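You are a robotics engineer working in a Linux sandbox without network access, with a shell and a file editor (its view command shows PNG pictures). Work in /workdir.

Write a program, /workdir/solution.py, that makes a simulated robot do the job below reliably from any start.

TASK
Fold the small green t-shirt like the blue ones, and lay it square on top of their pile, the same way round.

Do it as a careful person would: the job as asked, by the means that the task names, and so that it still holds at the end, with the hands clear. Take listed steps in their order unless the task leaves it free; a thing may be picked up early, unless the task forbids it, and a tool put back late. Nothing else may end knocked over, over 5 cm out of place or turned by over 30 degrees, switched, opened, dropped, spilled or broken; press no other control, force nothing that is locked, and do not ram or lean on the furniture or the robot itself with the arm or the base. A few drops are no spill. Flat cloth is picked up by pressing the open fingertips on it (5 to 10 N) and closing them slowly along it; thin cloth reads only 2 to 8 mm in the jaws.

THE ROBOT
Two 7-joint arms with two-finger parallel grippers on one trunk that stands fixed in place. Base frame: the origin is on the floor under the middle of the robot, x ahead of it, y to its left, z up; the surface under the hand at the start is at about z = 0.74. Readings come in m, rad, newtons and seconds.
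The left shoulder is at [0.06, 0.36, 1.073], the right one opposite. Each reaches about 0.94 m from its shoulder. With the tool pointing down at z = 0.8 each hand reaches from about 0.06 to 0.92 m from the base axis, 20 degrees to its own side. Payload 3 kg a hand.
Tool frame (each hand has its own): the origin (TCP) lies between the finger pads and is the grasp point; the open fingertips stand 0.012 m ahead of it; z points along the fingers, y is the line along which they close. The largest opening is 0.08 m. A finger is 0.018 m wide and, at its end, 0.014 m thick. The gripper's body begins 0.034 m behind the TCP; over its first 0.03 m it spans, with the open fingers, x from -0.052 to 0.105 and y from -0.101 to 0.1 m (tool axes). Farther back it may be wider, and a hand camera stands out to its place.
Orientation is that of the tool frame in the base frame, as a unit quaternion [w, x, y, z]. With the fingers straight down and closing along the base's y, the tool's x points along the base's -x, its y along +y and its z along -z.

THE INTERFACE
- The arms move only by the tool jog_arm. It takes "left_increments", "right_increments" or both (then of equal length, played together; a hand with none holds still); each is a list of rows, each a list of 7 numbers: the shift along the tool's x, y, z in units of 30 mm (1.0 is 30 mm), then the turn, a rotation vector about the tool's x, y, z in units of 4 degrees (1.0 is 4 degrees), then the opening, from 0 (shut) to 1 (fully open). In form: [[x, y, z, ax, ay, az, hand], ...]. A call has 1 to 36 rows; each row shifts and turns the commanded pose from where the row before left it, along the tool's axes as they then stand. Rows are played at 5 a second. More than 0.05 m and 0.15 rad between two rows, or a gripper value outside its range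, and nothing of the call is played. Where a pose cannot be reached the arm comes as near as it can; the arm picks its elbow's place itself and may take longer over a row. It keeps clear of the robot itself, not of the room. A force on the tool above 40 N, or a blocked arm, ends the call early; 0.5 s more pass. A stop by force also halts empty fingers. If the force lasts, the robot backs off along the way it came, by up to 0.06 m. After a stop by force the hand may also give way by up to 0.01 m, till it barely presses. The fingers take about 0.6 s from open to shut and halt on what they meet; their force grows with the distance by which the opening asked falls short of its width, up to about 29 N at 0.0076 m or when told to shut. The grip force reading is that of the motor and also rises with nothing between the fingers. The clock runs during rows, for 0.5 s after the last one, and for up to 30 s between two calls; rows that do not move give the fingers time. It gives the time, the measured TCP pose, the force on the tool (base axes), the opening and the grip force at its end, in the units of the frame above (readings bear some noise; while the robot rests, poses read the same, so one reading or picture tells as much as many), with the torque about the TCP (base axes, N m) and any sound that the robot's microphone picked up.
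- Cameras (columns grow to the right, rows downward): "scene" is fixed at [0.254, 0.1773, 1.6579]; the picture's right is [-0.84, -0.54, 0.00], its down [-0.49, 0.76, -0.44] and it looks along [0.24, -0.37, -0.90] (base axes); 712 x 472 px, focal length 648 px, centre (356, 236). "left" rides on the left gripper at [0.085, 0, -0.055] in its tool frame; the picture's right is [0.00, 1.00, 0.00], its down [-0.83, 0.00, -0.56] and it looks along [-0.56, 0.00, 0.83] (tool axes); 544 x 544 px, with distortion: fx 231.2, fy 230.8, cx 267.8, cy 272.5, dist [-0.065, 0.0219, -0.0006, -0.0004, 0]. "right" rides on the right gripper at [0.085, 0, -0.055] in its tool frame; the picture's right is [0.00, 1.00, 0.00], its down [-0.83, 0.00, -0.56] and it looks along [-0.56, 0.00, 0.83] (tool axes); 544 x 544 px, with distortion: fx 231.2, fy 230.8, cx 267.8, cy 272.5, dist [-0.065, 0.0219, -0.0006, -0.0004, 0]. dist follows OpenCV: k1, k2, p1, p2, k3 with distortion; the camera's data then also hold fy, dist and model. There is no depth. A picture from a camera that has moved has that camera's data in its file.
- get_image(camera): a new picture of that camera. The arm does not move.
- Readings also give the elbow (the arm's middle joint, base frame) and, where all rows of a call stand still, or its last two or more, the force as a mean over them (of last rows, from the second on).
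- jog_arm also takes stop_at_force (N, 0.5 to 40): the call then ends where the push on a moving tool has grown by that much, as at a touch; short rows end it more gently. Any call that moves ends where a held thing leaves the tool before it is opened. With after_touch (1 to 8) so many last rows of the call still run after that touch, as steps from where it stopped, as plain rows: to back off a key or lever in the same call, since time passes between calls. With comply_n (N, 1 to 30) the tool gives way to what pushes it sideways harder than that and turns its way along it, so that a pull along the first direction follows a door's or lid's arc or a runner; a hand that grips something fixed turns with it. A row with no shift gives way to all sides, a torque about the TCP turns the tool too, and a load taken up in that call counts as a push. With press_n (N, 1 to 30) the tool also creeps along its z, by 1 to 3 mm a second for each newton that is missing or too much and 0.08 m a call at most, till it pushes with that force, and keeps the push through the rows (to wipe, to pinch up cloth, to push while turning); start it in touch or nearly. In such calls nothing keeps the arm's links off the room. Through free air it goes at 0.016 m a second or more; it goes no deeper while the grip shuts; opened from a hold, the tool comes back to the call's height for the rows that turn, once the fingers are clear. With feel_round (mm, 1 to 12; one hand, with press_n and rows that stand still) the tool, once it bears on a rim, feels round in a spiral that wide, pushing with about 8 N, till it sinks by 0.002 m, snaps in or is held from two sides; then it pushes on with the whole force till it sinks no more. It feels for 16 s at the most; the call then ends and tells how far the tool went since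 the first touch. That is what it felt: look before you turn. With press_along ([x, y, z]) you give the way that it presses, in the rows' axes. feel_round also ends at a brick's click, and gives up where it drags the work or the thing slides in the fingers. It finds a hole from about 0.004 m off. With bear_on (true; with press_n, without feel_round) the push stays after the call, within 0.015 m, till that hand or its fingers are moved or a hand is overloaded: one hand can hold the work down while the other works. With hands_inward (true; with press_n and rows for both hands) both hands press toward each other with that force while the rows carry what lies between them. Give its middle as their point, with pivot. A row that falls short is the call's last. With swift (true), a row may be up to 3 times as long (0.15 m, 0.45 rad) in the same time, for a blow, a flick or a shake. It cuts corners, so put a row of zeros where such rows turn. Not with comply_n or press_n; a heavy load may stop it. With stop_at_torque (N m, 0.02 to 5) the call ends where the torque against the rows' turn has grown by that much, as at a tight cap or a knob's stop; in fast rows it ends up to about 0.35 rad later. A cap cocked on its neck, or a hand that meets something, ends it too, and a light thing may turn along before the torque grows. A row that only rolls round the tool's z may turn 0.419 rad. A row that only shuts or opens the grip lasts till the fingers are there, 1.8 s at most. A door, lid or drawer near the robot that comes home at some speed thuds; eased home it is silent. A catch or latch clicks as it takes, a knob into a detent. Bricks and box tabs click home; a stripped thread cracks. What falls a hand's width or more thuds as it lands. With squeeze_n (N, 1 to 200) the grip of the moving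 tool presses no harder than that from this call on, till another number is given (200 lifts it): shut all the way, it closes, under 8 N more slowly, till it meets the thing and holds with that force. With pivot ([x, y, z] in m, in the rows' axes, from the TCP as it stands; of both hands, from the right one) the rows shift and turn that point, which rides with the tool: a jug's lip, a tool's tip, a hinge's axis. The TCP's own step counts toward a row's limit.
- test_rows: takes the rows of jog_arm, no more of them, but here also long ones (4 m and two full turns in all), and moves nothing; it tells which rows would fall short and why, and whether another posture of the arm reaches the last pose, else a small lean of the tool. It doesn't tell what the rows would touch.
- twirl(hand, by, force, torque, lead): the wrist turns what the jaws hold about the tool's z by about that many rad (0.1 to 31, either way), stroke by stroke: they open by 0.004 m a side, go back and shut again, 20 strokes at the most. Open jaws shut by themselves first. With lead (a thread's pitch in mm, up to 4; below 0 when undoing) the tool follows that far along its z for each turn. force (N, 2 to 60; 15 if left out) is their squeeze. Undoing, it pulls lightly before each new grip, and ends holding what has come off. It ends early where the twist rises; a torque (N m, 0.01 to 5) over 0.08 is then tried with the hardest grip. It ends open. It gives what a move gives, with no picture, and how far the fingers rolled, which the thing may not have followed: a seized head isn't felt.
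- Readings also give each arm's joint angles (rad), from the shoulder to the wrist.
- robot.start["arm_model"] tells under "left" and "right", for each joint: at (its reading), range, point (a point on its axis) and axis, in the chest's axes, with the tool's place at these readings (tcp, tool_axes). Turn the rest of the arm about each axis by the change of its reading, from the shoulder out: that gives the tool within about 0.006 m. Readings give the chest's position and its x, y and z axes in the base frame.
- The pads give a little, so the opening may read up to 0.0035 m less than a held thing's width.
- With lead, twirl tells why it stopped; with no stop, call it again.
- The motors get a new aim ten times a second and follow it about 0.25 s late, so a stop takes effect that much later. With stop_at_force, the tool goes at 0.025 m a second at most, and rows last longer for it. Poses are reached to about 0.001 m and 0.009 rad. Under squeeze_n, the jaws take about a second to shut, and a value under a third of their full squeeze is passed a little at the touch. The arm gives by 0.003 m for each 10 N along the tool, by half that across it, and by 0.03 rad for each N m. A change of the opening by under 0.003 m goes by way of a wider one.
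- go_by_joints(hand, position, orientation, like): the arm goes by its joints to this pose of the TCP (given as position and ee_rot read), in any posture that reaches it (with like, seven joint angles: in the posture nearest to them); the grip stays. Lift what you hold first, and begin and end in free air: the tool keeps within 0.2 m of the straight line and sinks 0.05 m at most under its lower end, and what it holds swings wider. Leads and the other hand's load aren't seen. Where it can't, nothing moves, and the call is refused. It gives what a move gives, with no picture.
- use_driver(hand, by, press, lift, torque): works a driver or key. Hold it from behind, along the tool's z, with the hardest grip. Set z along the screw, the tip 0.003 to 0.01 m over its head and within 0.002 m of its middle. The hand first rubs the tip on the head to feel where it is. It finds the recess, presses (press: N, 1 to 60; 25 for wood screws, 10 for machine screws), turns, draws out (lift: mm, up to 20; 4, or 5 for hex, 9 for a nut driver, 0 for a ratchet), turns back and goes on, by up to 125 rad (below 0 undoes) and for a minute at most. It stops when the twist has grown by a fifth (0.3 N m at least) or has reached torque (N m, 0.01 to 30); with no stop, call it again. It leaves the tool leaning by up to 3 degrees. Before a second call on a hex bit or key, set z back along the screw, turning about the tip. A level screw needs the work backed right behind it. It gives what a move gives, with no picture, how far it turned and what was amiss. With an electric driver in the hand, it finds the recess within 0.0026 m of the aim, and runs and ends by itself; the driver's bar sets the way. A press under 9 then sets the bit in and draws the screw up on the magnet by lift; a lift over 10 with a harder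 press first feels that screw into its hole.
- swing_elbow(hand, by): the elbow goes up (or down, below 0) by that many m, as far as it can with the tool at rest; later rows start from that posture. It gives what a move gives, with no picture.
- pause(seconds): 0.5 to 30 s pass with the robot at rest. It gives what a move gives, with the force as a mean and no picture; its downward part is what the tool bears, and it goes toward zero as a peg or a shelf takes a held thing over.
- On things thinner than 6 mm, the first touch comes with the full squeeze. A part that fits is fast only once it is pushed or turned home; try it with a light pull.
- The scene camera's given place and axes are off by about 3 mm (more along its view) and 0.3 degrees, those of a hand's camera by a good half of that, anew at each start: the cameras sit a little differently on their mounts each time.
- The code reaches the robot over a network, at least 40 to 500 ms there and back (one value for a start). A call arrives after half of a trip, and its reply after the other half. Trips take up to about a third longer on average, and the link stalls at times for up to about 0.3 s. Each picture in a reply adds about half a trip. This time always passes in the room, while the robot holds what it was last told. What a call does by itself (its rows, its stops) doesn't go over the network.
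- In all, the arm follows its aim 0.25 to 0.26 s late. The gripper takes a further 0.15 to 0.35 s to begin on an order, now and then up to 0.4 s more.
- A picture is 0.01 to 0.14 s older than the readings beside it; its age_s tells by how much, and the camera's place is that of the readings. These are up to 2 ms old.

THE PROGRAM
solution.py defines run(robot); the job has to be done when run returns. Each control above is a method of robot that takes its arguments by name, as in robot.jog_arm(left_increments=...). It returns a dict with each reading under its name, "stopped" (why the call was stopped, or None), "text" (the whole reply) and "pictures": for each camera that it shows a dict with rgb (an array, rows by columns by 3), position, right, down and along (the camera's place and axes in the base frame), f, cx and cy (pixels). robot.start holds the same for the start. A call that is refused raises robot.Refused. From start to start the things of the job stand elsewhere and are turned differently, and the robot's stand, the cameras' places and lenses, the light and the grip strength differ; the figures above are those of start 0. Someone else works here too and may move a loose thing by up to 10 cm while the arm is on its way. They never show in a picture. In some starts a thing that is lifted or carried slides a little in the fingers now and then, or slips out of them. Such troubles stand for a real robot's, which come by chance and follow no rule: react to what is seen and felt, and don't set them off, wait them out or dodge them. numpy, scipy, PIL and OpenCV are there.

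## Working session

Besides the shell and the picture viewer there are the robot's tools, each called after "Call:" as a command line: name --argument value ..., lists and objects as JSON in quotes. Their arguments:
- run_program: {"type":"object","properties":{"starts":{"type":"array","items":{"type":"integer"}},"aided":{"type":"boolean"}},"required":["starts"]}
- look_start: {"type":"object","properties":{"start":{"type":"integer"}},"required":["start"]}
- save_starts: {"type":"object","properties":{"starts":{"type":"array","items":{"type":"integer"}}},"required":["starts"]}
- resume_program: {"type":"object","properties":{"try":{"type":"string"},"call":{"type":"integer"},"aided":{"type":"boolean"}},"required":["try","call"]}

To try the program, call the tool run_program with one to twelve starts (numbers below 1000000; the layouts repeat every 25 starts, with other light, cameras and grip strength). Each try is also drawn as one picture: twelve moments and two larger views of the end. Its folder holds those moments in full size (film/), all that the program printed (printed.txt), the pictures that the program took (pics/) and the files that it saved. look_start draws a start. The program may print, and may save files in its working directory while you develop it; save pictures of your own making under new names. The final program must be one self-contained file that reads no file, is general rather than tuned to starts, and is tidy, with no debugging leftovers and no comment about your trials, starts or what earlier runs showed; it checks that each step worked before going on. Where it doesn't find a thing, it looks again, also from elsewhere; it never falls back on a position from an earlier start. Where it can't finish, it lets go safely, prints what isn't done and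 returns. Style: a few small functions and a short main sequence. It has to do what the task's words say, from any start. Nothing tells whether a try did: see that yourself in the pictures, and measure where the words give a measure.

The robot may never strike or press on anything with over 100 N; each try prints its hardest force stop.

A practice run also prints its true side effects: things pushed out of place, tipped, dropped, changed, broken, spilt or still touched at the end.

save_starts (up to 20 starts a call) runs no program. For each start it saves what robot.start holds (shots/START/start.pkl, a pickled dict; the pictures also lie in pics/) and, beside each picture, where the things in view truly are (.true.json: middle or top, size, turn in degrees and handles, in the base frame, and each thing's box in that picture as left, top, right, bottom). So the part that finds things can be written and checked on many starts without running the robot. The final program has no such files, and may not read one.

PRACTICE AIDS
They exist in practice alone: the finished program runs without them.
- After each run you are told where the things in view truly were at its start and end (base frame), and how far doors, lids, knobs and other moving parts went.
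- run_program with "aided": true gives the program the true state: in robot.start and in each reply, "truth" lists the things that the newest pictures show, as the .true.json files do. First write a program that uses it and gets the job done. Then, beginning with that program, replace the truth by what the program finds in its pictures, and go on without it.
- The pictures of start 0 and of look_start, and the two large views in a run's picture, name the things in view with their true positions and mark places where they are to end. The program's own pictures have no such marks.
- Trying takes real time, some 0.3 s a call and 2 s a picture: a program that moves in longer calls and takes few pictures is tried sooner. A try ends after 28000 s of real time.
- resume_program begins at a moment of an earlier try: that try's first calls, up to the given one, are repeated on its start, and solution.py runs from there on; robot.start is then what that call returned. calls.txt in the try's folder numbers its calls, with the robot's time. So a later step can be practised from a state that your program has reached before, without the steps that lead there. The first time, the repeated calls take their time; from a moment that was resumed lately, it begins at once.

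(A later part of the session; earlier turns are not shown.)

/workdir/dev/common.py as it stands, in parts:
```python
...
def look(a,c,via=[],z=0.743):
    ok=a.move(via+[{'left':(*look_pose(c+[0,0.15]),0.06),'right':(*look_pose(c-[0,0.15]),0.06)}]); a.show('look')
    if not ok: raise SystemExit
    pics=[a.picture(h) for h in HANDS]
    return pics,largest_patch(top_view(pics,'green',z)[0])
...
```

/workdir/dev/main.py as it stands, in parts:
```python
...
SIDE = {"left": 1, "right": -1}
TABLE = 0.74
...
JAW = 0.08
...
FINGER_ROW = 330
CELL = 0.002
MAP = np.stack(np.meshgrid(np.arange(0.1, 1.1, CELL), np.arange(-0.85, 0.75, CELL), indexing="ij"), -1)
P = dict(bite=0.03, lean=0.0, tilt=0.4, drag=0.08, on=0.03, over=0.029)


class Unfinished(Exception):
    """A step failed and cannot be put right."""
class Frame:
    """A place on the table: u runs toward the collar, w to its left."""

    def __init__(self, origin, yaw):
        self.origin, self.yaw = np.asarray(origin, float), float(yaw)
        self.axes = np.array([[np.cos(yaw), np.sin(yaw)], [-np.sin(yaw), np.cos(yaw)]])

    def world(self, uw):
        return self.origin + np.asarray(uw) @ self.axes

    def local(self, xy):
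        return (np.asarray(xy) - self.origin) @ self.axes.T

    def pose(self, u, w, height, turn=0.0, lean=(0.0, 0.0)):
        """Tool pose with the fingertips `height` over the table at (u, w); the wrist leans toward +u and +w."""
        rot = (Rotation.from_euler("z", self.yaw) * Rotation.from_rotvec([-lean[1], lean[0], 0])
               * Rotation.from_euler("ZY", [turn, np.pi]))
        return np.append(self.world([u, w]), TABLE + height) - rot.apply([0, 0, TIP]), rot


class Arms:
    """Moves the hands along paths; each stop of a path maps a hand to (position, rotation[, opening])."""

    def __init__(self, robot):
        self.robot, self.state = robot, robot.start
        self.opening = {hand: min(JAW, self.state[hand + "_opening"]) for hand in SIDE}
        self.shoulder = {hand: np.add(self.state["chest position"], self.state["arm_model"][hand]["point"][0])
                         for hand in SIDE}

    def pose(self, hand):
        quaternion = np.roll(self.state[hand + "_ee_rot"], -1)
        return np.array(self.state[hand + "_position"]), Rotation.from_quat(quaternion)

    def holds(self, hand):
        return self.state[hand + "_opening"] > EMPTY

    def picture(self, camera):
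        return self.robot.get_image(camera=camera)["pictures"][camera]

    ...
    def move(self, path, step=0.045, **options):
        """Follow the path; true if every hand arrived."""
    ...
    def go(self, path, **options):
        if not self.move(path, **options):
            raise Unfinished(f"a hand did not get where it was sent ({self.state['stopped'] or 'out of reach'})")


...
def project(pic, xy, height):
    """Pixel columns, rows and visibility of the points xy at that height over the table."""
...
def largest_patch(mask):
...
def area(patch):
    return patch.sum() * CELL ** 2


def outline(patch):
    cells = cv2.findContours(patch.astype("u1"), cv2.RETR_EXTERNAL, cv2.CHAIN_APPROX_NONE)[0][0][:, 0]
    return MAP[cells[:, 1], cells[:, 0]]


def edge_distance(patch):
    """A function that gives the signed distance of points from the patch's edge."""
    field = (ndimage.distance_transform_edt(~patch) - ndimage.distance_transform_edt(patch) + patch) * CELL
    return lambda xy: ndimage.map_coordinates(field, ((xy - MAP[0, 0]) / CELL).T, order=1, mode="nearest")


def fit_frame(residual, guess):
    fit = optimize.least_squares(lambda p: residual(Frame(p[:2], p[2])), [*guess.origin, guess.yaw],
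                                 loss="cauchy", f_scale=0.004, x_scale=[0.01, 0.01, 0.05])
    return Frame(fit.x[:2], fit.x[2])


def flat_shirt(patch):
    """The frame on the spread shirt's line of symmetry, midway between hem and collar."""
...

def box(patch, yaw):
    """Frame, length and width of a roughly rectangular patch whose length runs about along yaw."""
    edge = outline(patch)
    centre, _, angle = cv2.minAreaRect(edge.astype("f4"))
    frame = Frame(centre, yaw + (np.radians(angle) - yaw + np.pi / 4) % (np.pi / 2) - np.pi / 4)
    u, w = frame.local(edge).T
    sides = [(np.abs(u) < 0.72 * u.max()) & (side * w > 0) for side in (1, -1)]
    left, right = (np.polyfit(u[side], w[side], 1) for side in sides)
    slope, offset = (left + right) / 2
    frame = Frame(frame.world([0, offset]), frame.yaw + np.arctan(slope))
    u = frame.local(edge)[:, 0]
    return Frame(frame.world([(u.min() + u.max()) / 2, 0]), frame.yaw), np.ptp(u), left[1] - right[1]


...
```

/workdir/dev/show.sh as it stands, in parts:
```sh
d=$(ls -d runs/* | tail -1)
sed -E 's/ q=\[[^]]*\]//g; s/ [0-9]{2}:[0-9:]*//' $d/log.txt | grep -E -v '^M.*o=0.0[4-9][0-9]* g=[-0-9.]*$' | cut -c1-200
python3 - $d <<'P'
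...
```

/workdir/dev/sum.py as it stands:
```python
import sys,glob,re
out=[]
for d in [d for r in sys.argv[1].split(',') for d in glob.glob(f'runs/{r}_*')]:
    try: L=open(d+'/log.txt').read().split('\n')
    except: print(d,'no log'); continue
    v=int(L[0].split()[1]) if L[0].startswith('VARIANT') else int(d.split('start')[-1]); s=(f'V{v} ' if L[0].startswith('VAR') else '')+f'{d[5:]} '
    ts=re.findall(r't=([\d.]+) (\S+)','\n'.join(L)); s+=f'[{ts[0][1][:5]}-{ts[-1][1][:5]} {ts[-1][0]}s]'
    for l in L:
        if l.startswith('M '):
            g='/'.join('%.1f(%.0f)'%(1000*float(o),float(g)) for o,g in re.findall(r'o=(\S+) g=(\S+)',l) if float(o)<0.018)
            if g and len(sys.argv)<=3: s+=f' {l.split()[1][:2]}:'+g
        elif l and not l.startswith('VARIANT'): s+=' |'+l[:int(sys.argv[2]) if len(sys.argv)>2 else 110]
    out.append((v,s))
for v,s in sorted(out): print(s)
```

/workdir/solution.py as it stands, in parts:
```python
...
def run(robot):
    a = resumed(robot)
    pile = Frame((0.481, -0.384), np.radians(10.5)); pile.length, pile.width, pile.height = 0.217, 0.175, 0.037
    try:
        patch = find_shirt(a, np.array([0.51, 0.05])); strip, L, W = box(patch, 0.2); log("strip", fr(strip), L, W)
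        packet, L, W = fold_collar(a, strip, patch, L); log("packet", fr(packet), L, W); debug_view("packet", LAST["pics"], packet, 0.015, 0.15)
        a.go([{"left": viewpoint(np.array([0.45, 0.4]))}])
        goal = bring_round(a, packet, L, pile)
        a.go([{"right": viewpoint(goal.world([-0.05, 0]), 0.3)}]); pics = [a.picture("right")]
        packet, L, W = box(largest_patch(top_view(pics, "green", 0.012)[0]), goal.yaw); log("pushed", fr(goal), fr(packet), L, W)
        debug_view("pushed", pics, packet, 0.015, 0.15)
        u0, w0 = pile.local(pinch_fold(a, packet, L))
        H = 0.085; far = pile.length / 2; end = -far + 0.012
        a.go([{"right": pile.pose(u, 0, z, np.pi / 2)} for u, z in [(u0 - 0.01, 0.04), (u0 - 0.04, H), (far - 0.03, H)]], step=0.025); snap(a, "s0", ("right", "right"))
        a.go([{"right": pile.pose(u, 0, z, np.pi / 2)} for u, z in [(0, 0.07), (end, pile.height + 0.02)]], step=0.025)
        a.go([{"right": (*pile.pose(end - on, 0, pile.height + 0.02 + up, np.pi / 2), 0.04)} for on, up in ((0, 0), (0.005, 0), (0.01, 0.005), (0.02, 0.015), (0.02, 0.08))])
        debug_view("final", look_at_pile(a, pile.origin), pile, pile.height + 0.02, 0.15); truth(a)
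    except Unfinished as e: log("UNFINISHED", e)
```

```bash
cd /workdir; cp dev/main.py dev/main_old.py; python3 - <<'EOF'
src = open('dev/main_old.py').read()
head = src[:src.index('def box(patch, yaw):')]
head = head.replace('P = dict(bite=0.03, lean=0.0, tilt=0.4, drag=0.08, on=0.03, over=0.029)\n', '')
head = head.replace('np.arange(0.1, 1.1, CELL), np.arange(-0.85, 0.75, CELL)', 'np.arange(0.1, 1.25, CELL), np.arange(-0.95, 0.75, CELL)')
head = head.replace('''    """A place on the table: u runs toward the collar, w to its left."""

    def __init__(self, origin, yaw):
        self.origin, self.yaw = np.asarray(origin, float), float(yaw)
''', '''    """A place on the table and the size of what lies there: u runs toward the collar, w to its left."""

    def __init__(self, origin, yaw, length=0.0, width=0.0, height=0.0):
        self.origin, self.yaw = np.asarray(origin, float), float(yaw)
        self.length, self.width, self.height = length, width, height
''')
head = head.replace('''class Arms:''', '''def wrap(angle):
    return (angle + np.pi) % (2 * np.pi) - np.pi


def nearby(frame, far):
    shifts, turns = np.arange(-far, far + 0.01, 0.02), np.radians(np.arange(-30, 31, 6))
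    return [Frame(frame.origin + (x, y), frame.yaw + turn) for x, y, turn in itertools.product(shifts, shifts, turns)]


class Arms:''')
tail = '''def refit(shirt, edge, patch):
    """The shirt's frame now, from a part of its edge (in its own frame) that has kept its shape."""
    distance = edge_distance(patch)
    guess = min(nearby(shirt, 0.12), key=lambda frame: np.abs(distance(frame.world(edge))).clip(0, 0.02).sum())
    return fit_frame(lambda frame: distance(frame.world(edge)), guess)


def box(patch, yaw):
    """The frame and size of a roughly rectangular patch whose length runs about along yaw."""
    edge = outline(patch)
    centre, _, angle = cv2.minAreaRect(edge.astype("f4"))
    frame = Frame(centre, yaw + wrap(4 * (np.radians(angle) - yaw)) / 4)
    u, w = frame.local(edge).T
    sides = [(np.abs(u) < 0.72 * u.max()) & (side * w > 0) for side in (1, -1)]
    left, right = (np.polyfit(u[side], w[side], 1) for side in sides)
    slope, offset = (left + right) / 2
    frame = Frame(frame.world([0, offset]), frame.yaw + np.arctan(slope))
    u = frame.local(edge)[:, 0]
    return Frame(frame.world([(u.min() + u.max()) / 2, 0]), frame.yaw, np.ptp(u), left[1] - right[1])


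def top_height(pics, centre):
    """The height at which two pictures agree best around centre."""
    grid = centre + np.moveaxis(np.mgrid[-0.06:0.06:CELL, -0.06:0.06:CELL], 0, -1)

    def agreement(height):
        views = [cv2.remap(pic["rgb"][..., 0], *project(pic, grid, height)[:2], cv2.INTER_LINEAR) for pic in pics]
        return np.corrcoef(views[0].ravel(), views[1].ravel())[0, 1]

    return max(np.arange(0, 0.13, 0.002), key=agreement)


def viewpoint(xy, height=0.36):
    beyond = max(0, xy[0] - 0.68)
    return (*Frame(xy, 0).pose(0.04 - beyond, 0, height, lean=(0.2 - 1.5 * beyond, 0)), 0.06)


def look_with_both(arms, xy):
    arms.go([{hand: viewpoint(xy + [0, 0.15 * side]) for hand, side in SIDE.items()}])
    return [arms.picture(hand) for hand in SIDE]


def look_with_right(arms, xy):
    pics = []
    for shift in (0.06, -0.06):
        arms.go([{"right": viewpoint(xy + [0, shift], 0.32)}])
        pics.append(arms.picture("right"))
    return pics


def search(arms, look, colour, height, guess):
    """Look near the guess, then elsewhere, till a patch of that colour is seen whole and from above."""
    elsewhere = iter(np.array([[0.5, 0], [0.65, 0.15], [0.65, -0.2]]) - [0, 0.35 * (look is look_with_right)])
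    for _ in range(6):
        guess = next(elsewhere, None) if guess is None else guess
        if guess is None:
            break
        pics = look(arms, guess)
        mask, known = top_view(pics, colour, height)
        patch = largest_patch(mask)
        if area(patch) < 0.01:
            guess = None
        elif known[ndimage.binary_dilation(patch, iterations=3)].all() and np.hypot(*MAP[patch].mean(0) - guess) < 0.1:
            return patch, pics
        else:
            guess = MAP[patch].mean(0)
    raise Unfinished(f"no {colour} shirt was found")


def first_guess(arms, colour):
    masks = [top_view([pic], colour, 0.02)[0] for pic in arms.robot.start["pictures"].values()]
    patch = largest_patch(np.any(masks, 0))
    return MAP[patch].mean(0) if area(patch) > 0.005 else None


def find_shirt(arms, guess, height, look=look_with_both):
    return search(arms, look, "green", height, guess)[0]


def find_pile(arms, guess):
    """The top blue shirt's frame and size."""
    patch, pics = search(arms, look_with_right, "blue", 0.03, guess)
    height = top_height(pics, MAP[patch].mean(0))
    patch = largest_patch(top_view(pics, "blue", height - 0.005)[0])

    def collar_score(frame):
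        u, w = frame.local(MAP[patch]).T
        neckline = min(u[side * w > 0.03].max() for side in (1, -1)) - u[np.abs(w) < 0.01].max()
        return neckline + 0.2 * (frame.length - frame.width)

    pile = max((box(patch, k * np.pi / 2) for k in range(-1, 3)), key=collar_score)
    pile.height = height
    return pile


# Handling

class Grip:
    """A pinch on the cloth's edge: one finger `bite` inside it, the other `gap` outside."""

    def __init__(self, frame, edge, inward, bite, gap=0.006, turn=0.0, lean=(0.0, 0.0)):
        self.frame, self.turn, self.lean = frame, turn, lean
        self.inward, self.bite, self.opening = np.array(inward, float), bite, bite + gap
        self.point = edge + self.inward * (bite - gap) / 2

    def at(self, along, height, opening=0.0):
        return (*self.frame.pose(*self.point + along * self.inward, height, self.turn, self.lean), opening)


def come_down(arms, hands_at, patch, height):
    """Lower the hands to just over the cloth; false if their cameras show that it no longer lies as in patch."""
    arms.go([hands_at(height + 0.08)])
    mask, known = top_view([arms.picture(hand) for hand in hands_at(0)], "green", height)
    changed = (mask ^ patch) & known & ~ndimage.binary_erosion(patch, iterations=18)
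    if area(ndimage.binary_erosion(changed, iterations=4)) > 0.0004:
        arms.go([hands_at(0.18)])
        return False
    arms.go([hands_at(height + z) for z in (0.035, 0.015, 0.003)])
    return True


def let_go(arms, hands):
    """Open the hands where they are and lift them clear."""
    here = {hand: arms.pose(hand) for hand in hands}
    arms.move([{hand: (position + [0, 0, up], rot, 0.05) for hand, (position, rot) in here.items()}
               for up in (0, 0.005, 0.015, 0.12)])


def pinch(arms, grips, patch, height):
    """Press the open fingertips on the cloth and close them; a hand that misses tries again farther in."""
    if not come_down(arms, lambda z: {hand: g.at(0, z, g.opening) for hand, g in grips.items()}, patch, height):
        return False
    for farther in (0.006, 0.012, None):
        here = {hand: arms.pose(hand) for hand in grips}
        arms.move([here] * 3 + [{hand: (*here[hand], 0) for hand in grips}], press_n=7, squeeze_n=25)
        grips = {hand: grip for hand, grip in grips.items() if not arms.holds(hand)}
        if not grips or farther is None:
            return not grips
        arms.go([{hand: g.at(along, height + z, g.opening) for hand, g in grips.items()}
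                 for along, z in ((0, 0.02), (farther, 0.02), (farther, 0.003))])


def turn_over(arms, grips, spans):
    """Carry the pinched edge over in an arc and let it go; if a hand loses it, lay it back instead."""
    def arc(share):
        angle = np.pi * share
        rise = 0.4 * np.sin(angle) * (1 - 0.3 * share)
        return {hand: grip.at(spans[hand] * (1 - np.cos(angle)) / 2, 0.003 + 0.035 * share + rise * spans[hand])
                for hand, grip in grips.items()}

    if arms.move([arc(share) for share in np.linspace(0, 1, 13)[1:]]) and all(map(arms.holds, grips)):
        arms.move([{hand: grip.at(spans[hand] + on, 0.038 + up, 0.05) for hand, grip in grips.items()}
                   for on, up in ((0, 0), (0.009, 0), (0.018, 0.005), (0.035, 0.015), (0.04, 0.08))])
    else:
        arms.move([arc(share) for share in (0.3, 0.15, 0.05)])
        let_go(arms, grips)


def strain(arms, shirt, pile):
    """By how much the folding of a shirt that lies here would be too cramped, too far or too near the pile."""
    hem = shirt.world([-0.225, 0])
    excess = [0.27 - hem[0], abs(hem[1]) - 0.08]
    for hand, side in SIDE.items():
        far_points = shirt.world([[0.1, -0.11 * side], [0.2, 0.066 * side]]) - arms.shoulder[hand][:2]
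        gaps = np.abs(pile.local(shirt.world([0.1, 0.26 * side]))) - [pile.length / 2, pile.width / 2]
        excess += [np.hypot(*far_points.T).max() - 0.79, 0.025 - gaps.max()]
    return max(excess)


def best_place(arms, shirt, patch, pile):
    """Where to fold the shirt: the nearest place of little strain that is no nearer to the table's edge."""
    edge = shirt.local(outline(patch))[::5]
    nearest = shirt.world(edge)[:, 0].min() - 0.002

    def cost(place):
        way = np.hypot(np.hypot(*place.origin - shirt.origin), 0.3 * (place.yaw - shirt.yaw))
        return max(strain(arms, place, pile), -0.015) + 0.1 * way

    return min((place for place in nearby(shirt, 0.2) if place.world(edge)[:, 0].min() > nearest), key=cost)


def slide_into_reach(arms, pile):
    """Find the spread shirt and, where need be, slide it with both hands to where it can be folded."""
    guess = first_guess(arms, "green")
    for _ in range(TRIES):
        patch = find_shirt(arms, guess, 0.003)
        shirt = flat_shirt(patch)
        goal = best_place(arms, shirt, patch, pile)
        if strain(arms, shirt, pile) < max(0.01, strain(arms, goal, pile) + 0.015):
            return shirt, patch
        way = shirt.local(goal.origin)
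        lead = 0.14 * way[0] / max(np.linalg.norm(way), 0.02)

        def hands(height, frame=shirt):
            return {hand: frame.pose(lead, 0.12 * side, height) for hand, side in SIDE.items()}

        if come_down(arms, hands, patch, 0.003):
            arms.move([hands(0.006)] * 4 + [hands(0.006, goal)], step=0.015, press_n=4)
            let_go(arms, SIDE)
        guess = goal.origin
    raise Unfinished("the shirt could not be brought within reach")


def side_grips(shirt, patch, side, half_width):
    """Grips at the hem and at the sleeve, where these still stand out on that side, and how far each must go."""
    near, far = ("left", "right") if side < 0 else ("right", "left")
    u, w = (shirt.local(outline(patch)) * [1, side]).T
    hem, sleeve = u[w > 0.05].min() + 0.025, u[(u > 0) & (w > w[u > 0].max() - 0.005)].mean() - 0.01
    edges = {near: (hem, w[np.abs(u - hem) < 0.01].max() + 0.001), far: (sleeve, w[np.abs(u - sleeve) < 0.003].max())}
    slack = {near: 0.018 if side < 0 else 0.0, far: 0.026 if side < 0 else 0.021}
    grips = {hand: Grip(shirt, np.multiply(edge, [1, side]), (0, -side), 0.027)
             for hand, edge in edges.items() if edge[1] > half_width + 0.04}
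    return grips, {hand: 2 * (edges[hand][1] - grip.bite - half_width) - slack[hand] for hand, grip in grips.items()}


def fold_side(arms, shirt, patch, side, half_width):
    """Fold one side with its sleeve onto the back; gives the shirt's frame and patch after it."""
    near, far = ("left", "right") if side < 0 else ("right", "left")
    edge = shirt.local(outline(patch))[::5]
    kept = edge[side * edge[:, 1] < 0.05]
    for _ in range(TRIES):
        grips, spans = side_grips(shirt, patch, side, half_width)
        if not grips:
            return shirt, patch
        arms.go([{near: shirt.pose(-0.2, -side * 0.08, 0.22), far: shirt.pose(0.1, side * 0.2, 0.22)}])
        if pinch(arms, grips, patch, 0.003):
            turn_over(arms, grips, spans)
        else:
            let_go(arms, grips)
        arms.go([{near: shirt.pose(-0.2, -side * 0.15, 0.18), far: shirt.pose(0.1, side * 0.13, 0.18)}])
        patch = find_shirt(arms, shirt.origin, 0.003)
        shirt = refit(shirt, kept, patch)
    raise Unfinished(f"the shirt's {near} side is not folded in")


def fold_in_half(arms, shirt, patch, pile):
    """Take the strip by its shoulders and lay them on the hem, which turns the print up; gives the packet's frame."""
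    for _ in range(TRIES):
        strip = box(patch, shirt.yaw)
        if strip.length < 1.15 * pile.length and strip.width < 1.2 * pile.width:
            return box(patch, shirt.yaw + np.pi)
        if strip.length < 1.7 * pile.length:
            break
        u, w = strip.local(MAP[patch]).T
        edges = {hand: u[np.abs(w - 0.066 * side) < 0.004].max() for hand, side in SIDE.items()}
        grips = {hand: Grip(strip, (edges[hand], 0.066 * side), (-1, 0), 0.033, 0.006, -side * np.pi / 2, (0, 0.1 * side))
                 for hand, side in SIDE.items()}
        if pinch(arms, grips, patch, 0.008):
            turn_over(arms, grips, {hand: 2 * (edges[hand] - 0.033) + 0.022 for hand in SIDE})
        else:
            let_go(arms, grips)
        patch = find_shirt(arms, strip.world([-0.06, 0]), 0.012)
    raise Unfinished("the shirt is not folded in half")


def slide_round(arms, packet, patch, pile):
    """Press on the packet and slide it round the pile, fold inward, to the pile's collar side; gives its new frame."""
    spot, radius = packet.world([0.05 - packet.length / 2, 0]), pile.length / 2 + RUN_UP + 0.05
    bearing = np.arctan2(*pile.local(spot)[::-1])
    entry, turn = pile.world([radius * np.cos(bearing), radius * np.sin(bearing)]), wrap(packet.yaw - pile.yaw - bearing)
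    way = [Frame(spot + (entry - spot) * k, pile.yaw + bearing + turn * (1 - k)) for k in np.linspace(0, 1, 5)]
    way += [Frame(pile.world([radius * np.cos(a), radius * np.sin(a)]), pile.yaw + a)
            for a in np.linspace(bearing, 0, 2 + int(abs(bearing) / 0.2))[1:]]
    arms.go([{"right": (*Frame(spot, way[0].yaw / 2).pose(0, 0, 0.2), JAW)}])
    if not come_down(arms, lambda z: {"right": way[0].pose(0, 0, z)}, patch, 0.012):
        return packet
    arms.move([{"right": frame.pose(0, 0, 0.015)} for frame in way[:1] * 4 + way], step=0.025, press_n=4)
    arms.go([{"right": way[-1].pose(0, 0, 0.1)}])
    return Frame(way[-1].world([packet.length / 2 - 0.05, 0]), pile.yaw)


def draw_onto_pile(arms, packet, patch, pile):
    """Pinch the middle of the fold, the inner finger still, and draw the packet over the pile; false if not held."""
    grip = Grip(packet, (-packet.length / 2, 0), (1, 0), 0.025, 0.012, np.pi / 2)
    if not come_down(arms, lambda z: {"right": grip.at(0, z, grip.opening)}, patch, 0.015):
        return False
    shut = np.clip(np.arange(-3, 8) / 5, 0, 1)
    travel = np.clip(np.arange(-3.5, 7) / 5, 0, 1) * (grip.opening / 2 - 0.002)
    arms.move([{"right": grip.at(travel[k], 0.018 - 0.0002 * k, grip.opening * (1 - shut[k]))} for k in range(11)],
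              press_n=9, squeeze_n=25)
    if not arms.holds("right"):
        let_go(arms, ["right"])
        return False
    start, half = pile.local(arms.pose("right")[0][:2])[0], pile.length / 2
    way = [(start - 0.01, 0.04), (start - 0.04, pile.height + P["H"]), (half - P["past"], pile.height + P["H"]),
           (P["low_u"], pile.height + P["low"]), (P["end"] - half, pile.height + 0.02)]
    arms.move([{"right": pile.pose(u, 0, z, np.pi / 2)} for u, z in way], step=0.025)
    arms.move([{"right": (*pile.pose(P["end"] - half - on, 0, pile.height + 0.02 + up, np.pi / 2), 0.04)}
               for on, up in ((0, 0), (0.005, 0), (0.01, 0.005), (0.02, 0.015), (0.02, 0.08))])
    return True


def lay_on_pile(arms, packet, pile):
    """Bring the packet to the pile's collar side and draw it on; gives the pile's frame."""
    arms.go([{"left": viewpoint(np.array([0.45, 0.4]))}])
    for _ in range(2 * TRIES):
        pile = find_pile(arms, pile.origin)
        patch = find_shirt(arms, packet.origin, 0.012, look_with_right)
        packet = box(patch, packet.yaw)
        off = pile.local(packet.world([-packet.length / 2, 0])) - [pile.length / 2 + RUN_UP, 0]
        if np.abs(off).max() > 0.02 or abs(wrap(packet.yaw - pile.yaw)) > 0.15:
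            packet = slide_round(arms, packet, patch, pile)
        elif draw_onto_pile(arms, packet, patch, pile):
            return pile
    raise Unfinished("the folded shirt is not on the pile")


def check_pile(arms, pile):
    top = box(find_shirt(arms, pile.origin, pile.height + 0.012, look_with_right), pile.yaw)
    off, turn = np.hypot(*top.origin - pile.origin), abs(wrap(top.yaw - pile.yaw))
    if off > 0.025 or turn > 0.15:
        raise Unfinished(f"the shirt lies {100 * off:.1f} cm and {np.degrees(turn):.0f} degrees off the pile")


def run(robot):
    arms = Arms(robot)
    try:
        pile = find_pile(arms, first_guess(arms, "blue"))
        shirt, patch = slide_into_reach(arms, pile)
        for side in (-1, 1):
            shirt, patch = fold_side(arms, shirt, patch, side, pile.width / 2)
        packet = fold_in_half(arms, shirt, patch, pile)
        pile = lay_on_pile(arms, packet, pile)
        check_pile(arms, pile)
        print("The green shirt lies folded on the pile.")
    except (Unfinished, robot.Refused) as problem:
        let_go(arms, SIDE)
        print("Not done:", problem)
'''
head = head.replace('CELL = 0.002\n', 'TRIES = 4\nRUN_UP = 0.075\nP = dict(H=0.06, past=0.03, low_u=0.0, low=0.03, end=0.004)\nCELL = 0.002\n')
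open('dev/main.py','w').write(head+tail)
EOF
cat > dev/hooks.py <<'EOF'


import time, os, sys
LAST = {"n": 0}
def log(*words):
    with open("log.txt", "a") as f: print(*[np.round(w, 4) if isinstance(w, (float, np.ndarray)) else w for w in words], file=f)
def variant(run):
    for k in range(100):
        try:
            os.close(os.open(f"/tmp/var_{run}_{k}", os.O_CREAT | os.O_EXCL)); return k
        except FileExistsError: pass
def caller():
    f = sys._getframe(2)
    while f.f_code.co_name in ("go", "move", "_logged_move", "<listcomp>"): f = f.f_back
    return f"{f.f_code.co_name}:{f.f_lineno}"
_move = Arms.move
def _logged_move(a, path, step=0.045, **o):
    if os.environ.get("DRY"):
        o.pop("press_n", None)
    ok = _move(a, path, step, **o); s = a.state
    log("M", caller(), "t=%.1f" % s["t"], time.strftime("%X"), *[f"| {h[0]} {s[h+'_position']} F{s[h+'_force']} o={s[h+'_opening']} g={s[h+'_grasp_force']} q={s[h+'_joint angles']}" for h in path[0]])
    notes = [l for l in s["text"].split("\n") if ("short" in l or "row" in l) and "allow" not in l]
    if not ok or notes: log("NOTE" if ok else "FAIL", caller(), s["stopped"], notes)
    return ok
Arms.move = _logged_move
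_search = search
def search(*args):
    patch, LAST["pics"] = _search(*args); return patch, LAST["pics"]
def debug_view(name, pics, frame, height, half=0.3):
    a = half - (np.arange(int(2 * half / 0.001)) + 0.5) * 0.001
    xy = frame.world(np.stack(np.meshgrid(a, a, indexing="ij"), -1)); out = []
    for pic in pics:
        col, row, seen = project(pic, xy, height)
        im = (255 * (cv2.remap(pic["rgb"], col, row, cv2.INTER_CUBIC) / 255.) ** 0.75).astype("u1")
        for k in range(-10, 11):
            p = int(round((half - k * 0.05) / 0.001))
            if 0 <= p < len(a): im[p, ::6] = im[::6, p] = (255, 255, 0) if k else (255, 0, 0)
        out.append(im)
    cv2.imwrite(name + ".png", np.hstack(out)[..., ::-1])
def fr(f): return "(%.3f %.3f %.1f" % (*f.origin, np.degrees(f.yaw)) + (" %.3fx%.3f" % (f.length, f.width) if f.length else "") + (" h%.3f" % f.height if f.height else "") + ")"
def true_pile(robot):
    t = max([t for t in robot.start['truth'] if 'blue' in t['name']], key=lambda t: t['centre'][2]); return Frame(t['centre'][:2], np.radians(t['yaw'] + 90))
def resumed(robot):
    robot.start.setdefault("chest position", [0, 0, 1.073])
    robot.start.setdefault("arm_model", {h: {"point": [[0.06, 0.36 * s, 0]]} for h, s in SIDE.items()})
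    if "left_position" not in robot.start: robot.start.update(robot.pause(seconds=0.5))
    return Arms(robot)
def snap(a, name, cams=("left", "right")):
    cv2.imwrite(name + ".png", np.hstack([a.picture(h)["rgb"][:400, :544] for h in cams])[..., ::-1])
def after(name, then):
    inner = globals()[name]
    def outer(*args, **kw):
        out = inner(*args, **kw); then(out, *args); return out
    globals()[name] = outer
_top_view = top_view
def top_view(*args):
    LAST["view"] = _top_view(*args); return LAST["view"]
def _cd(ok, a, hands, patch, h):
    mask, known = LAST["view"]; changed = (mask ^ patch) & known & ~ndimage.binary_erosion(patch, iterations=18)
    v = [int(1e6 * area(ndimage.binary_erosion(changed, iterations=k))) for k in (2, 3, 4)]
    if v[1] or not ok: log("hover", ok, v)
after("come_down", _cd)
after("find_pile", lambda p, *a: (log("pile", fr(p)), debug_view("pile", LAST["pics"], p, p.height, 0.15)))
after("best_place", lambda g, a, s, patch, p: (log("shirt", fr(s), "%.3f" % strain(a, s, p), "goal", fr(g), "%.3f" % strain(a, g, p)), debug_view("flat", LAST["pics"], s, 0.003)))
after("fold_side", lambda o, a, s, patch, side, hw: (debug_view(f"side{side}", LAST["pics"], o[0], 0.008), side > 0 and log("strip", fr(box(o[1], o[0].yaw)))))
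after("fold_in_half", lambda p, *a: (log("packet", fr(p)), debug_view("packet", LAST["pics"], p, 0.015, 0.15)))
_draw = draw_onto_pile
def draw_onto_pile(a, packet, patch, pile):
    log("pushed", fr(packet), "off", pile.local(packet.world([-packet.length / 2, 0])) - [pile.length / 2, 0], "%.1f" % np.degrees(wrap(packet.yaw - pile.yaw)))
    debug_view("pushed", LAST["pics"], packet, 0.015, 0.15)
    return _draw(a, packet, patch, pile)
_check = check_pile
def check_pile(a, pile):
    try: _check(a, pile)
    finally:
        top = box(largest_patch(_top_view(LAST["pics"], "green", pile.height + 0.012)[0]), pile.yaw)
        log("final", pile.local(top.origin), "%.1f" % np.degrees(wrap(top.yaw - pile.yaw)), "%.3fx%.3f" % (top.length, top.width))
        debug_view("final", LAST["pics"], pile, pile.height + 0.015, 0.15)
EOF
cat > dev/d1.py <<'EOF'


def run(robot):
    global TABLE, find_shirt, come_down, refit, find_pile
    a = Arms(robot)
    try:
        pile = find_pile(a, first_guess(a, "blue"))
        patch = find_shirt(a, first_guess(a, "green"), 0.003); shirt = flat_shirt(patch)
        goal = best_place(a, shirt, patch, pile)
        def put(frame, uw):
            m = np.zeros(MAP.shape[:2], "u1"); cv2.fillPoly(m, [np.round((frame.world(uw) - MAP[0, 0]) / CELL).astype("i4")[:, ::-1].copy()], 1); return m > 0
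        rect = lambda l, w: np.array([[l, w], [l, -w], [-l, -w], [-l, w]]) / 2
        spread = shirt.local(outline(patch))
        os.environ["DRY"] = "1"; TABLE += 0.02
        Arms.holds = lambda a, h: True
        def come_down(a, hands_at, patch, height):
            a.go([hands_at(height + 0.08)]); a.go([hands_at(height + z) for z in (0.035, 0.015, 0.003)]); return True
        if strain(a, shirt, pile) >= max(0.01, strain(a, goal, pile) + 0.015):
            way = shirt.local(goal.origin); lead = 0.14 * way[0] / max(np.linalg.norm(way), 0.02)
            hands = lambda z, f=shirt: {hand: f.pose(lead, 0.12 * side, z) for hand, side in SIDE.items()}
            come_down(a, hands, patch, 0.003); a.move([hands(0.006, goal)], step=0.015); let_go(a, SIDE); shirt = goal
        seen = [put(shirt, np.clip(spread, [-1, -0.088], [1, 1])), put(shirt, np.clip(spread, [-1, -0.088], [1, 0.088])), put(Frame(shirt.world([-0.11, 0]), shirt.yaw), rect(0.224, 0.18)),
                put(Frame(shirt.world([-0.11, 0]), shirt.yaw), rect(0.224, 0.18)), put(Frame(pile.world([pile.length / 2 + RUN_UP + 0.112, 0]), pile.yaw), rect(0.224, 0.18)), put(pile, rect(0.224, 0.18))]
        patch = put(shirt, spread)
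        def find_shirt(a, xy, h, look=look_with_both):
            pics = look(a, xy); p = seen.pop(0); known = _top_view(pics, "green", h - 0.02)[1]
            if not known[ndimage.binary_dilation(p, iterations=3)].all(): log("NOTE unseen", len(seen))
            return p
        def find_pile(a, xy): look_with_right(a, xy); return pile
        refit = lambda s, k, p: s
        for side in (-1, 1): shirt, patch = fold_side(a, shirt, patch, side, 0.088)
        packet = fold_in_half(a, shirt, patch, pile)
        lay_on_pile(a, packet, pile); _check(a, pile)
        log("END")
    except Unfinished as e: log("UNFINISHED", e)
EOF
cat dev/main.py dev/hooks.py dev/d1.py > solution.py; python3 -c "import solution"
```

```text
(no output)
```

Call:
run_program --starts '[10,7,16,5,15,12,3,9,0,20,24,23]' --aided true

```text
start 10: the program ran to its end; ended at 32 s after 14 calls; force stops 1, the hardest at 40 N; side effects: tee pile is still touched; picture: runs/014_start10/film.png
truly, at the start (base frame, m): small green t-shirt middle [0.66, 0.181, 0.742]; folded blue t-shirt middle [0.666, -0.364, 0.771], turned -65.0 degrees; folded blue t-shirt middle [0.673, -0.359, 0.75], turned -67.0 degrees
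truly, at the end (base frame, m): small green t-shirt middle [0.66, 0.181, 0.742]; folded blue t-shirt middle [0.673, -0.359, 0.75], turned -67.0 degrees; folded blue t-shirt middle [0.666, -0.365, 0.771], turned -65.0 degrees

start 7: the program ran to its end; ended at 142 s after 82 calls; force stops 0; side effects: none; picture: runs/014_start7/film.png
truly, at the start (base frame, m): small green t-shirt middle [0.626, 0.09, 0.742]; folded blue t-shirt middle [0.497, -0.37, 0.771], turned -87.0 degrees; folded blue t-shirt middle [0.509, -0.364, 0.75], turned -89.0 degrees
truly, at the end (base frame, m): small green t-shirt middle [0.626, 0.09, 0.742]; folded blue t-shirt middle [0.497, -0.37, 0.771], turned -87.0 degrees; folded blue t-shirt middle [0.509, -0.364, 0.75], turned -89.0 degrees

start 16: the program ran to its end; ended at 146 s after 71 calls; force stops 0; side effects: none; picture: runs/014_start16/film.png
truly, at the start (base frame, m): small green t-shirt middle [0.597, 0.107, 0.742]; folded blue t-shirt middle [0.636, -0.35, 0.771], turned -122.0 degrees; folded blue t-shirt middle [0.644, -0.348, 0.75], turned -125.0 degrees
truly, at the end (base frame, m): small green t-shirt middle [0.597, 0.107, 0.742]; folded blue t-shirt middle [0.636, -0.35, 0.771], turned -122.0 degrees; folded blue t-shirt middle [0.644, -0.348, 0.75], turned -125.0 degrees

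start 5: the program ran to its end; ended at 129 s after 70 calls; force stops 0; side effects: none; picture: runs/014_start5/film.png
truly, at the start (base frame, m): small green t-shirt middle [0.584, 0.101, 0.742]; folded blue t-shirt middle [0.485, -0.384, 0.771], turned -80.0 degrees; folded blue t-shirt middle [0.496, -0.372, 0.75], turned -83.0 degrees
truly, at the end (base frame, m): small green t-shirt middle [0.584, 0.101, 0.742]; folded blue t-shirt middle [0.485, -0.384, 0.771], turned -80.0 degrees; folded blue t-shirt middle [0.496, -0.372, 0.75], turned -83.0 degrees

start 15: the program ran to its end; ended at 132 s after 70 calls; force stops 0; side effects: none; picture: runs/014_start15/film.png
truly, at the start (base frame, m): small green t-shirt middle [0.545, -0.069, 0.742]; folded blue t-shirt middle [0.497, -0.54, 0.771], turned -57.0 degrees; folded blue t-shirt middle [0.502, -0.535, 0.75], turned -60.0 degrees
truly, at the end (base frame, m): small green t-shirt middle [0.545, -0.069, 0.742]; folded blue t-shirt middle [0.497, -0.54, 0.771], turned -57.0 degrees; folded blue t-shirt middle [0.502, -0.535, 0.75], turned -60.0 degrees

start 12: the program ran to its end; ended at 154 s after 70 calls; force stops 0; side effects: none; picture: runs/014_start12/film.png
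truly, at the start (base frame, m): small green t-shirt middle [0.458, 0.116, 0.742]; folded blue t-shirt middle [0.414, -0.361, 0.771], turned -70.0 degrees; folded blue t-shirt middle [0.423, -0.352, 0.75], turned -72.0 degrees
truly, at the end (base frame, m): small green t-shirt middle [0.458, 0.116, 0.742]; folded blue t-shirt middle [0.414, -0.361, 0.771], turned -70.0 degrees; folded blue t-shirt middle [0.423, -0.352, 0.75], turned -72.0 degrees

start 3: the program ran to its end; ended at 127 s after 71 calls; force stops 0; side effects: none; picture: runs/014_start3/film.png
truly, at the start (base frame, m): small green t-shirt middle [0.494, 0.133, 0.742]; folded blue t-shirt middle [0.531, -0.332, 0.771], turned -111.0 degrees; folded blue t-shirt middle [0.54, -0.328, 0.75], turned -114.0 degrees
truly, at the end (base frame, m): small green t-shirt middle [0.494, 0.133, 0.742]; folded blue t-shirt middle [0.531, -0.332, 0.771], turned -111.0 degrees; folded blue t-shirt middle [0.54, -0.328, 0.75], turned -114.0 degrees

start 9: the program ran to its end; ended at 152 s after 70 calls; force stops 0; side effects: none; picture: runs/014_start9/film.png
truly, at the start (base frame, m): small green t-shirt middle [0.476, 0.037, 0.742]; folded blue t-shirt middle [0.456, -0.378, 0.771], turned -81.0 degrees; folded blue t-shirt middle [0.468, -0.367, 0.75], turned -84.0 degrees
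truly, at the end (base frame, m): small green t-shirt middle [0.476, 0.037, 0.742]; folded blue t-shirt middle [0.456, -0.378, 0.771], turned -81.0 degrees; folded blue t-shirt middle [0.468, -0.367, 0.75], turned -84.0 degrees

start 0: the program ran to its end; ended at 127 s after 67 calls; force stops 0; side effects: none; picture: runs/014_start0/film.png
truly, at the start (base frame, m): small green t-shirt middle [0.496, 0.048, 0.742]; folded blue t-shirt middle [0.419, -0.398, 0.771], turned -115.0 degrees; folded blue t-shirt middle [0.428, -0.394, 0.75], turned -118.0 degrees
truly, at the end (base frame, m): small green t-shirt middle [0.496, 0.048, 0.742]; folded blue t-shirt middle [0.419, -0.398, 0.771], turned -115.0 degrees; folded blue t-shirt middle [0.428, -0.394, 0.75], turned -118.0 degrees

start 20: the program ran to its end; ended at 122 s after 67 calls; force stops 0; side effects: none; picture: runs/014_start20/film.png
truly, at the start (base frame, m): small green t-shirt middle [0.543, 0.009, 0.742]; folded blue t-shirt middle [0.394, -0.386, 0.771], turned -105.0 degrees; folded blue t-shirt middle [0.404, -0.386, 0.75], turned -108.0 degrees
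truly, at the end (base frame, m): small green t-shirt middle [0.543, 0.009, 0.742]; folded blue t-shirt middle [0.394, -0.386, 0.771], turned -105.0 degrees; folded blue t-shirt middle [0.404, -0.386, 0.75], turned -108.0 degrees

start 24: the program ran to its end; ended at 121 s after 71 calls; force stops 0; side effects: none; picture: runs/014_start24/film.png
truly, at the start (base frame, m): small green t-shirt middle [0.548, 0.093, 0.742]; folded blue t-shirt middle [0.532, -0.402, 0.771], turned -121.0 degrees; folded blue t-shirt middle [0.54, -0.399, 0.75], turned -123.0 degrees
truly, at the end (base frame, m): small green t-shirt middle [0.548, 0.093, 0.742]; folded blue t-shirt middle [0.532, -0.402, 0.771], turned -121.0 degrees; folded blue t-shirt middle [0.54, -0.399, 0.75], turned -123.0 degrees

start 23: the program ran to its end; ended at 138 s after 71 calls; force stops 0; side effects: none; picture: runs/014_start23/film.png
truly, at the start (base frame, m): small green t-shirt middle [0.521, 0.072, 0.742]; folded blue t-shirt middle [0.411, -0.37, 0.771], turned -106.0 degrees; folded blue t-shirt middle [0.421, -0.369, 0.75], turned -109.0 degrees
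truly, at the end (base frame, m): small green t-shirt middle [0.521, 0.072, 0.742]; folded blue t-shirt middle [0.411, -0.37, 0.771], turned -106.0 degrees; folded blue t-shirt middle [0.421, -0.369, 0.75], turned -109.0 degrees
```

```bash
cd /workdir; python3 dev/sum.py 014 260 x; sed -E 's/ [0-9]{2}:[0-9:]*//' runs/014_start10/log.txt | cut -c1-420
```

```text
014_start0 [20:53-20:56 126.2s] |pile (0.417 -0.398 -24.6 0.216x0.174 h0.038) |shirt (0.484 0.048 -7.8) 0.009 goal (0.524 0.028 -7.8) -0.021 |strip (0.484 0.048 -7.8 0.446x0.176) |packet (0.375 0.063 172.0 0.227x0.181) |pushed (0.685 -0.520 -24.3 0.226x0.180) off [ 0.0744 -0.0003] 0.3 |END
014_start3 [20:53-20:55 126.9s] |pile (0.525 -0.333 -21.0 0.214x0.173 h0.038) |shirt (0.481 0.129 8.4) 0.016 goal (0.521 0.069 8.4) -0.015 |strip (0.521 0.069 8.4 0.444x0.176) |packet (0.412 0.053 188.3 0.226x0.180) |pushed (0.799 -0.438 -20.9 0.227x0.180) off [ 0.0735 -0.0001] 0.2 |END
014_start5 [20:52-20:55 129.1s] |pile (0.479 -0.385 10.8 0.213x0.172 h0.042) |shirt (0.570 0.097 16.1) 0.059 goal (0.550 0.037 4.1) -0.014 |strip (0.550 0.037 4.1 0.442x0.176) |packet (0.440 0.028 184.1 0.227x0.180) |pushed (0.767 -0.330 10.9 0.226x0.181) off [ 0.0736 -0.0002] 0.0 |END
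014_start7 [20:53-20:56 141.6s] |pile (0.497 -0.368 3.6 0.218x0.176 h0.034) |shirt (0.617 0.094 -19.3) 0.088 goal (0.597 0.014 -1.3) 0.011 |strip (0.598 0.014 -1.4 0.446x0.176) |packet (0.488 0.016 178.9 0.226x0.180) |pushed (0.792 -0.349 3.6 0.227x0.180) off [0.0738 0.0005] -0.0 |END
014_start9 [20:53-20:55 151.4s] |pile (0.454 -0.378 9.1 0.216x0.174 h0.038) |shirt (0.466 0.037 -1.6) 0.029 goal (0.526 0.037 -1.6) -0.030 |strip (0.526 0.037 -1.6 0.445x0.176) |packet (0.416 0.039 178.4 0.227x0.179) |pushed (0.745 -0.331 8.9 0.227x0.179) off [0.0735 0.0006] -0.2 |END
014_start10 [20:52-20:53 32.2s] |pile (0.664 -0.368 25.6 0.216x0.174 h0.036) |shirt (0.649 0.182 -12.6) 0.158 goal (0.629 0.002 -0.6) 0.034 |FAIL come_down:621 stopped in row 4 (right hand): the force on the tool passed its limit at 40 N (the readings are from after the stop); the commanded pose is now the measured one ['stopped in row 4 (right hand): the force on the tool passed its limit at 40 N  |UNFINISHED a hand did not get where it was sent (stopped in row 4 (right hand): the force on the tool passed its limit at 40 N (the readings are from after the stop); the commanded pose is now the measured one)
014_start12 [20:53-20:56 153.0s] |pile (0.414 -0.360 20.9 0.220x0.176 h0.032) |shirt (0.450 0.116 1.7) 0.044 goal (0.510 0.076 7.7) -0.017 |strip (0.510 0.076 7.7 0.443x0.176) |packet (0.401 0.061 187.7 0.226x0.182) |pushed (0.692 -0.254 21.0 0.225x0.180) off [ 0.0747 -0.0001] 0.1 |END
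014_start15 [20:53-20:56 132.3s] |pile (0.495 -0.542 32.8 0.216x0.174 h0.032) |shirt (0.536 -0.073 15.8) 0.055 goal (0.536 -0.013 9.8) -0.028 |strip (0.535 -0.013 9.8 0.442x0.176) |packet (0.427 -0.032 189.8 0.226x0.180) |pushed (0.743 -0.381 32.8 0.226x0.180) off [0.0745 0.0001] -0.1 |END
014_start16 [20:53-20:55 145.6s] |pile (0.632 -0.350 -32.1 0.216x0.174 h0.034) |shirt (0.584 0.104 6.5) 0.056 goal (0.584 0.004 0.5) 0.003 |strip (0.585 0.004 0.5 0.443x0.176) |packet (0.475 0.003 181.1 0.226x0.180) |pushed (0.882 -0.506 -32.3 0.225x0.181) off [0.0744 0.0006] -0.2 |END
014_start20 [20:52-20:55 122.0s] |pile (0.393 -0.382 -14.5 0.218x0.175 h0.034) |shirt (0.535 0.008 14.4) -0.019 goal (0.535 0.008 14.4) -0.019 |strip (0.535 0.008 14.4 0.444x0.176) |packet (0.428 -0.019 194.6 0.226x0.179) |pushed (0.680 -0.455 -14.5 0.227x0.180) off [0.0738 0.0009] -0.0 |END
014_start23 [20:52-20:55 137.8s] |pile (0.408 -0.369 -16.0 0.217x0.174 h0.034) |shirt (0.510 0.072 -5.5) 0.014 goal (0.510 0.052 0.5) -0.015 |strip (0.510 0.052 0.4 0.444x0.176) |packet (0.401 0.051 181.1 0.226x0.180) |pushed (0.693 -0.450 -16.1 0.227x0.181) off [0.0743 0.0004] -0.1 |END
014_start24 [20:53-20:55 120.9s] |pile (0.528 -0.402 -30.8 0.218x0.176 h0.038) |shirt (0.535 0.094 -9.2) 0.050 goal (0.535 0.034 -3.2) -0.024 |strip (0.535 0.034 -3.2 0.448x0.176) |packet (0.425 0.040 176.9 0.226x0.180) |pushed (0.782 -0.553 -31.0 0.226x0.180) off [0.0739 0.0001] -0.2 |END
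M look_with_right:244 t=3.7 | r [0.7052, -0.3111, 1.0736] F[0.0, -0.2, 0.4] o=0.06 g=0.0 q=[0.122, 0.443, -0.065, 1.415, 0.04, 1.484, 0.052]
M look_with_right:244 t=5.9 | r [0.7082, -0.4302, 1.0714] F[-0.4, -0.3, 0.8] o=0.06 g=0.1 q=[-0.01, 0.464, -0.119, 1.391, 0.031, 1.487, -0.131]
pile (0.664 -0.368 25.6 0.216x0.174 h0.036)
M look_with_both:237 t=11.7 | l [0.6836, 0.3278, 1.1123] F[-0.3, -0.7, 0.5] o=0.0603 g=0.1 q=[0.003, 0.353, 0.056, 1.454, -0.007, 1.534, 0.058] | r [0.6842, 0.0259, 1.1099] F[-0.1, -0.8, 0.2] o=0.06 g=0.0 q=[0.473, 0.693, 0.096, 0.951, 0.037, 1.536, 0.545]
shirt (0.649 0.182 -12.6) 0.158 goal (0.629 0.002 -0.6) 0.034
M come_down:621 t=17.4 | l [0.6878, 0.294, 0.8504] F[0.4, 0.7, -1.2] o=0.0603 g=0.0 q=[0.028, 0.55, 0.08, 1.897, -0.065, 0.702, -0.07] | r [0.6362, 0.0586, 0.8566] F[-0.1, -0.5, 0.0] o=0.06 g=0.0 q=[0.599, 0.754, 0.035, 1.515, -0.026, 0.871, 0.86]
M come_down:621 t=19.2 | l [0.6899, 0.2962, 0.7815] F[0.2, -0.3, 0.7] o=0.0603 g=0.1 q=[0.031, 0.693, 0.07, 1.869, -0.077, 0.579, -0.075] | r [0.6371, 0.0654, 0.7771] F[-0.2, 0.0, 1.1] o=0.06 g=0.0 q=[0.613, 0.915, 0.028, 1.452, -0.035, 0.771, 0.873]
M run:625 t=22.8 | l [0.6456, 0.1238, 0.7771] F[-0.4, -0.4, -0.1] o=0.0603 g=0.1 q=[0.349, 0.698, 0.037, 1.871, -0.056, 0.572, 0.412] | r [0.6419, -0.1199, 0.7782] F[-0.3, 0.2, 0.1] o=0.06 g=0.0 q=[0.337, 0.693, 0.054, 1.88, -0.059, 0.572, 0.445]
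M let_go:323 t=25.1 | l [0.6466, 0.1222, 0.9005] F[0.0, -0.6, -0.2] o=0.0499 g=0.2 q=[0.34, 0.459, 0.051, 1.894, -0.04, 0.787, 0.401] | r [0.6424, -0.1178, 0.8972] F[1.0, -0.4, -0.5] o=0.05 g=0.0 q=[0.33, 0.461, 0.07, 1.902, -0.044, 0.78, 0.431]
M fold_side:423 t=27.3 | l [0.4322, 0.0854, 0.9907] F[0.1, -0.2, -0.5] o=0.0499 g=0.0 q=[0.463, -0.147, 0.173, 2.461, 0.037, 0.824, 0.599] | r [0.7247, -0.1997, 0.9917] F[-0.5, 0.5, -0.4] o=0.05 g=0.0 q=[0.208, 0.487, 0.033, 1.59, -0.017, 1.07, 0.264]
M come_down:621 t=30.4 | l [0.4286, -0.1456, 0.8568] F[-0.8, -0.9, 0.1] o=0.0332 g=0.0 q=[0.705, 0.536, 0.246, 1.925, -0.187, 0.703, 1.049] | r [0.7301, -0.2364, 0.855] F[-0.9, 1.0, 0.6] o=0.0329 g=0.2 q=[0.168, 0.667, 0.017, 1.677, -0.021, 0.796, 0.211]
M come_down:621 t=32.2 | l [0.4288, -0.1486, 0.7899] F[0.0, 0.3, -0.7] o=0.0332 g=0.1 q=[0.737, 0.677, 0.209, 1.887, -0.223, 0.604, 1.073] | r [0.7311, -0.2376, 0.7927] F[0.0, 1.2, 0.0] o=0.0332 g=0.0 q=[0.164, 0.787, 0.019, 1.646, -0.023, 0.71, 0.201]
FAIL come_down:621 stopped in row 4 (right hand): the force on the tool passed its limit at 40 N (the readings are from after the stop); the commanded pose is now the measured one ['stopped in row 4 (right hand): the force on the tool passed its limit at 40 N (the readings are from after the stop); the commanded pose is now the measured one']
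UNFINISHED a hand did not get where it was sent (stopped in row 4 (right hand): the force on the tool passed its limit at 40 N (the readings are from after the stop); the commanded pose is now the measured one)
```

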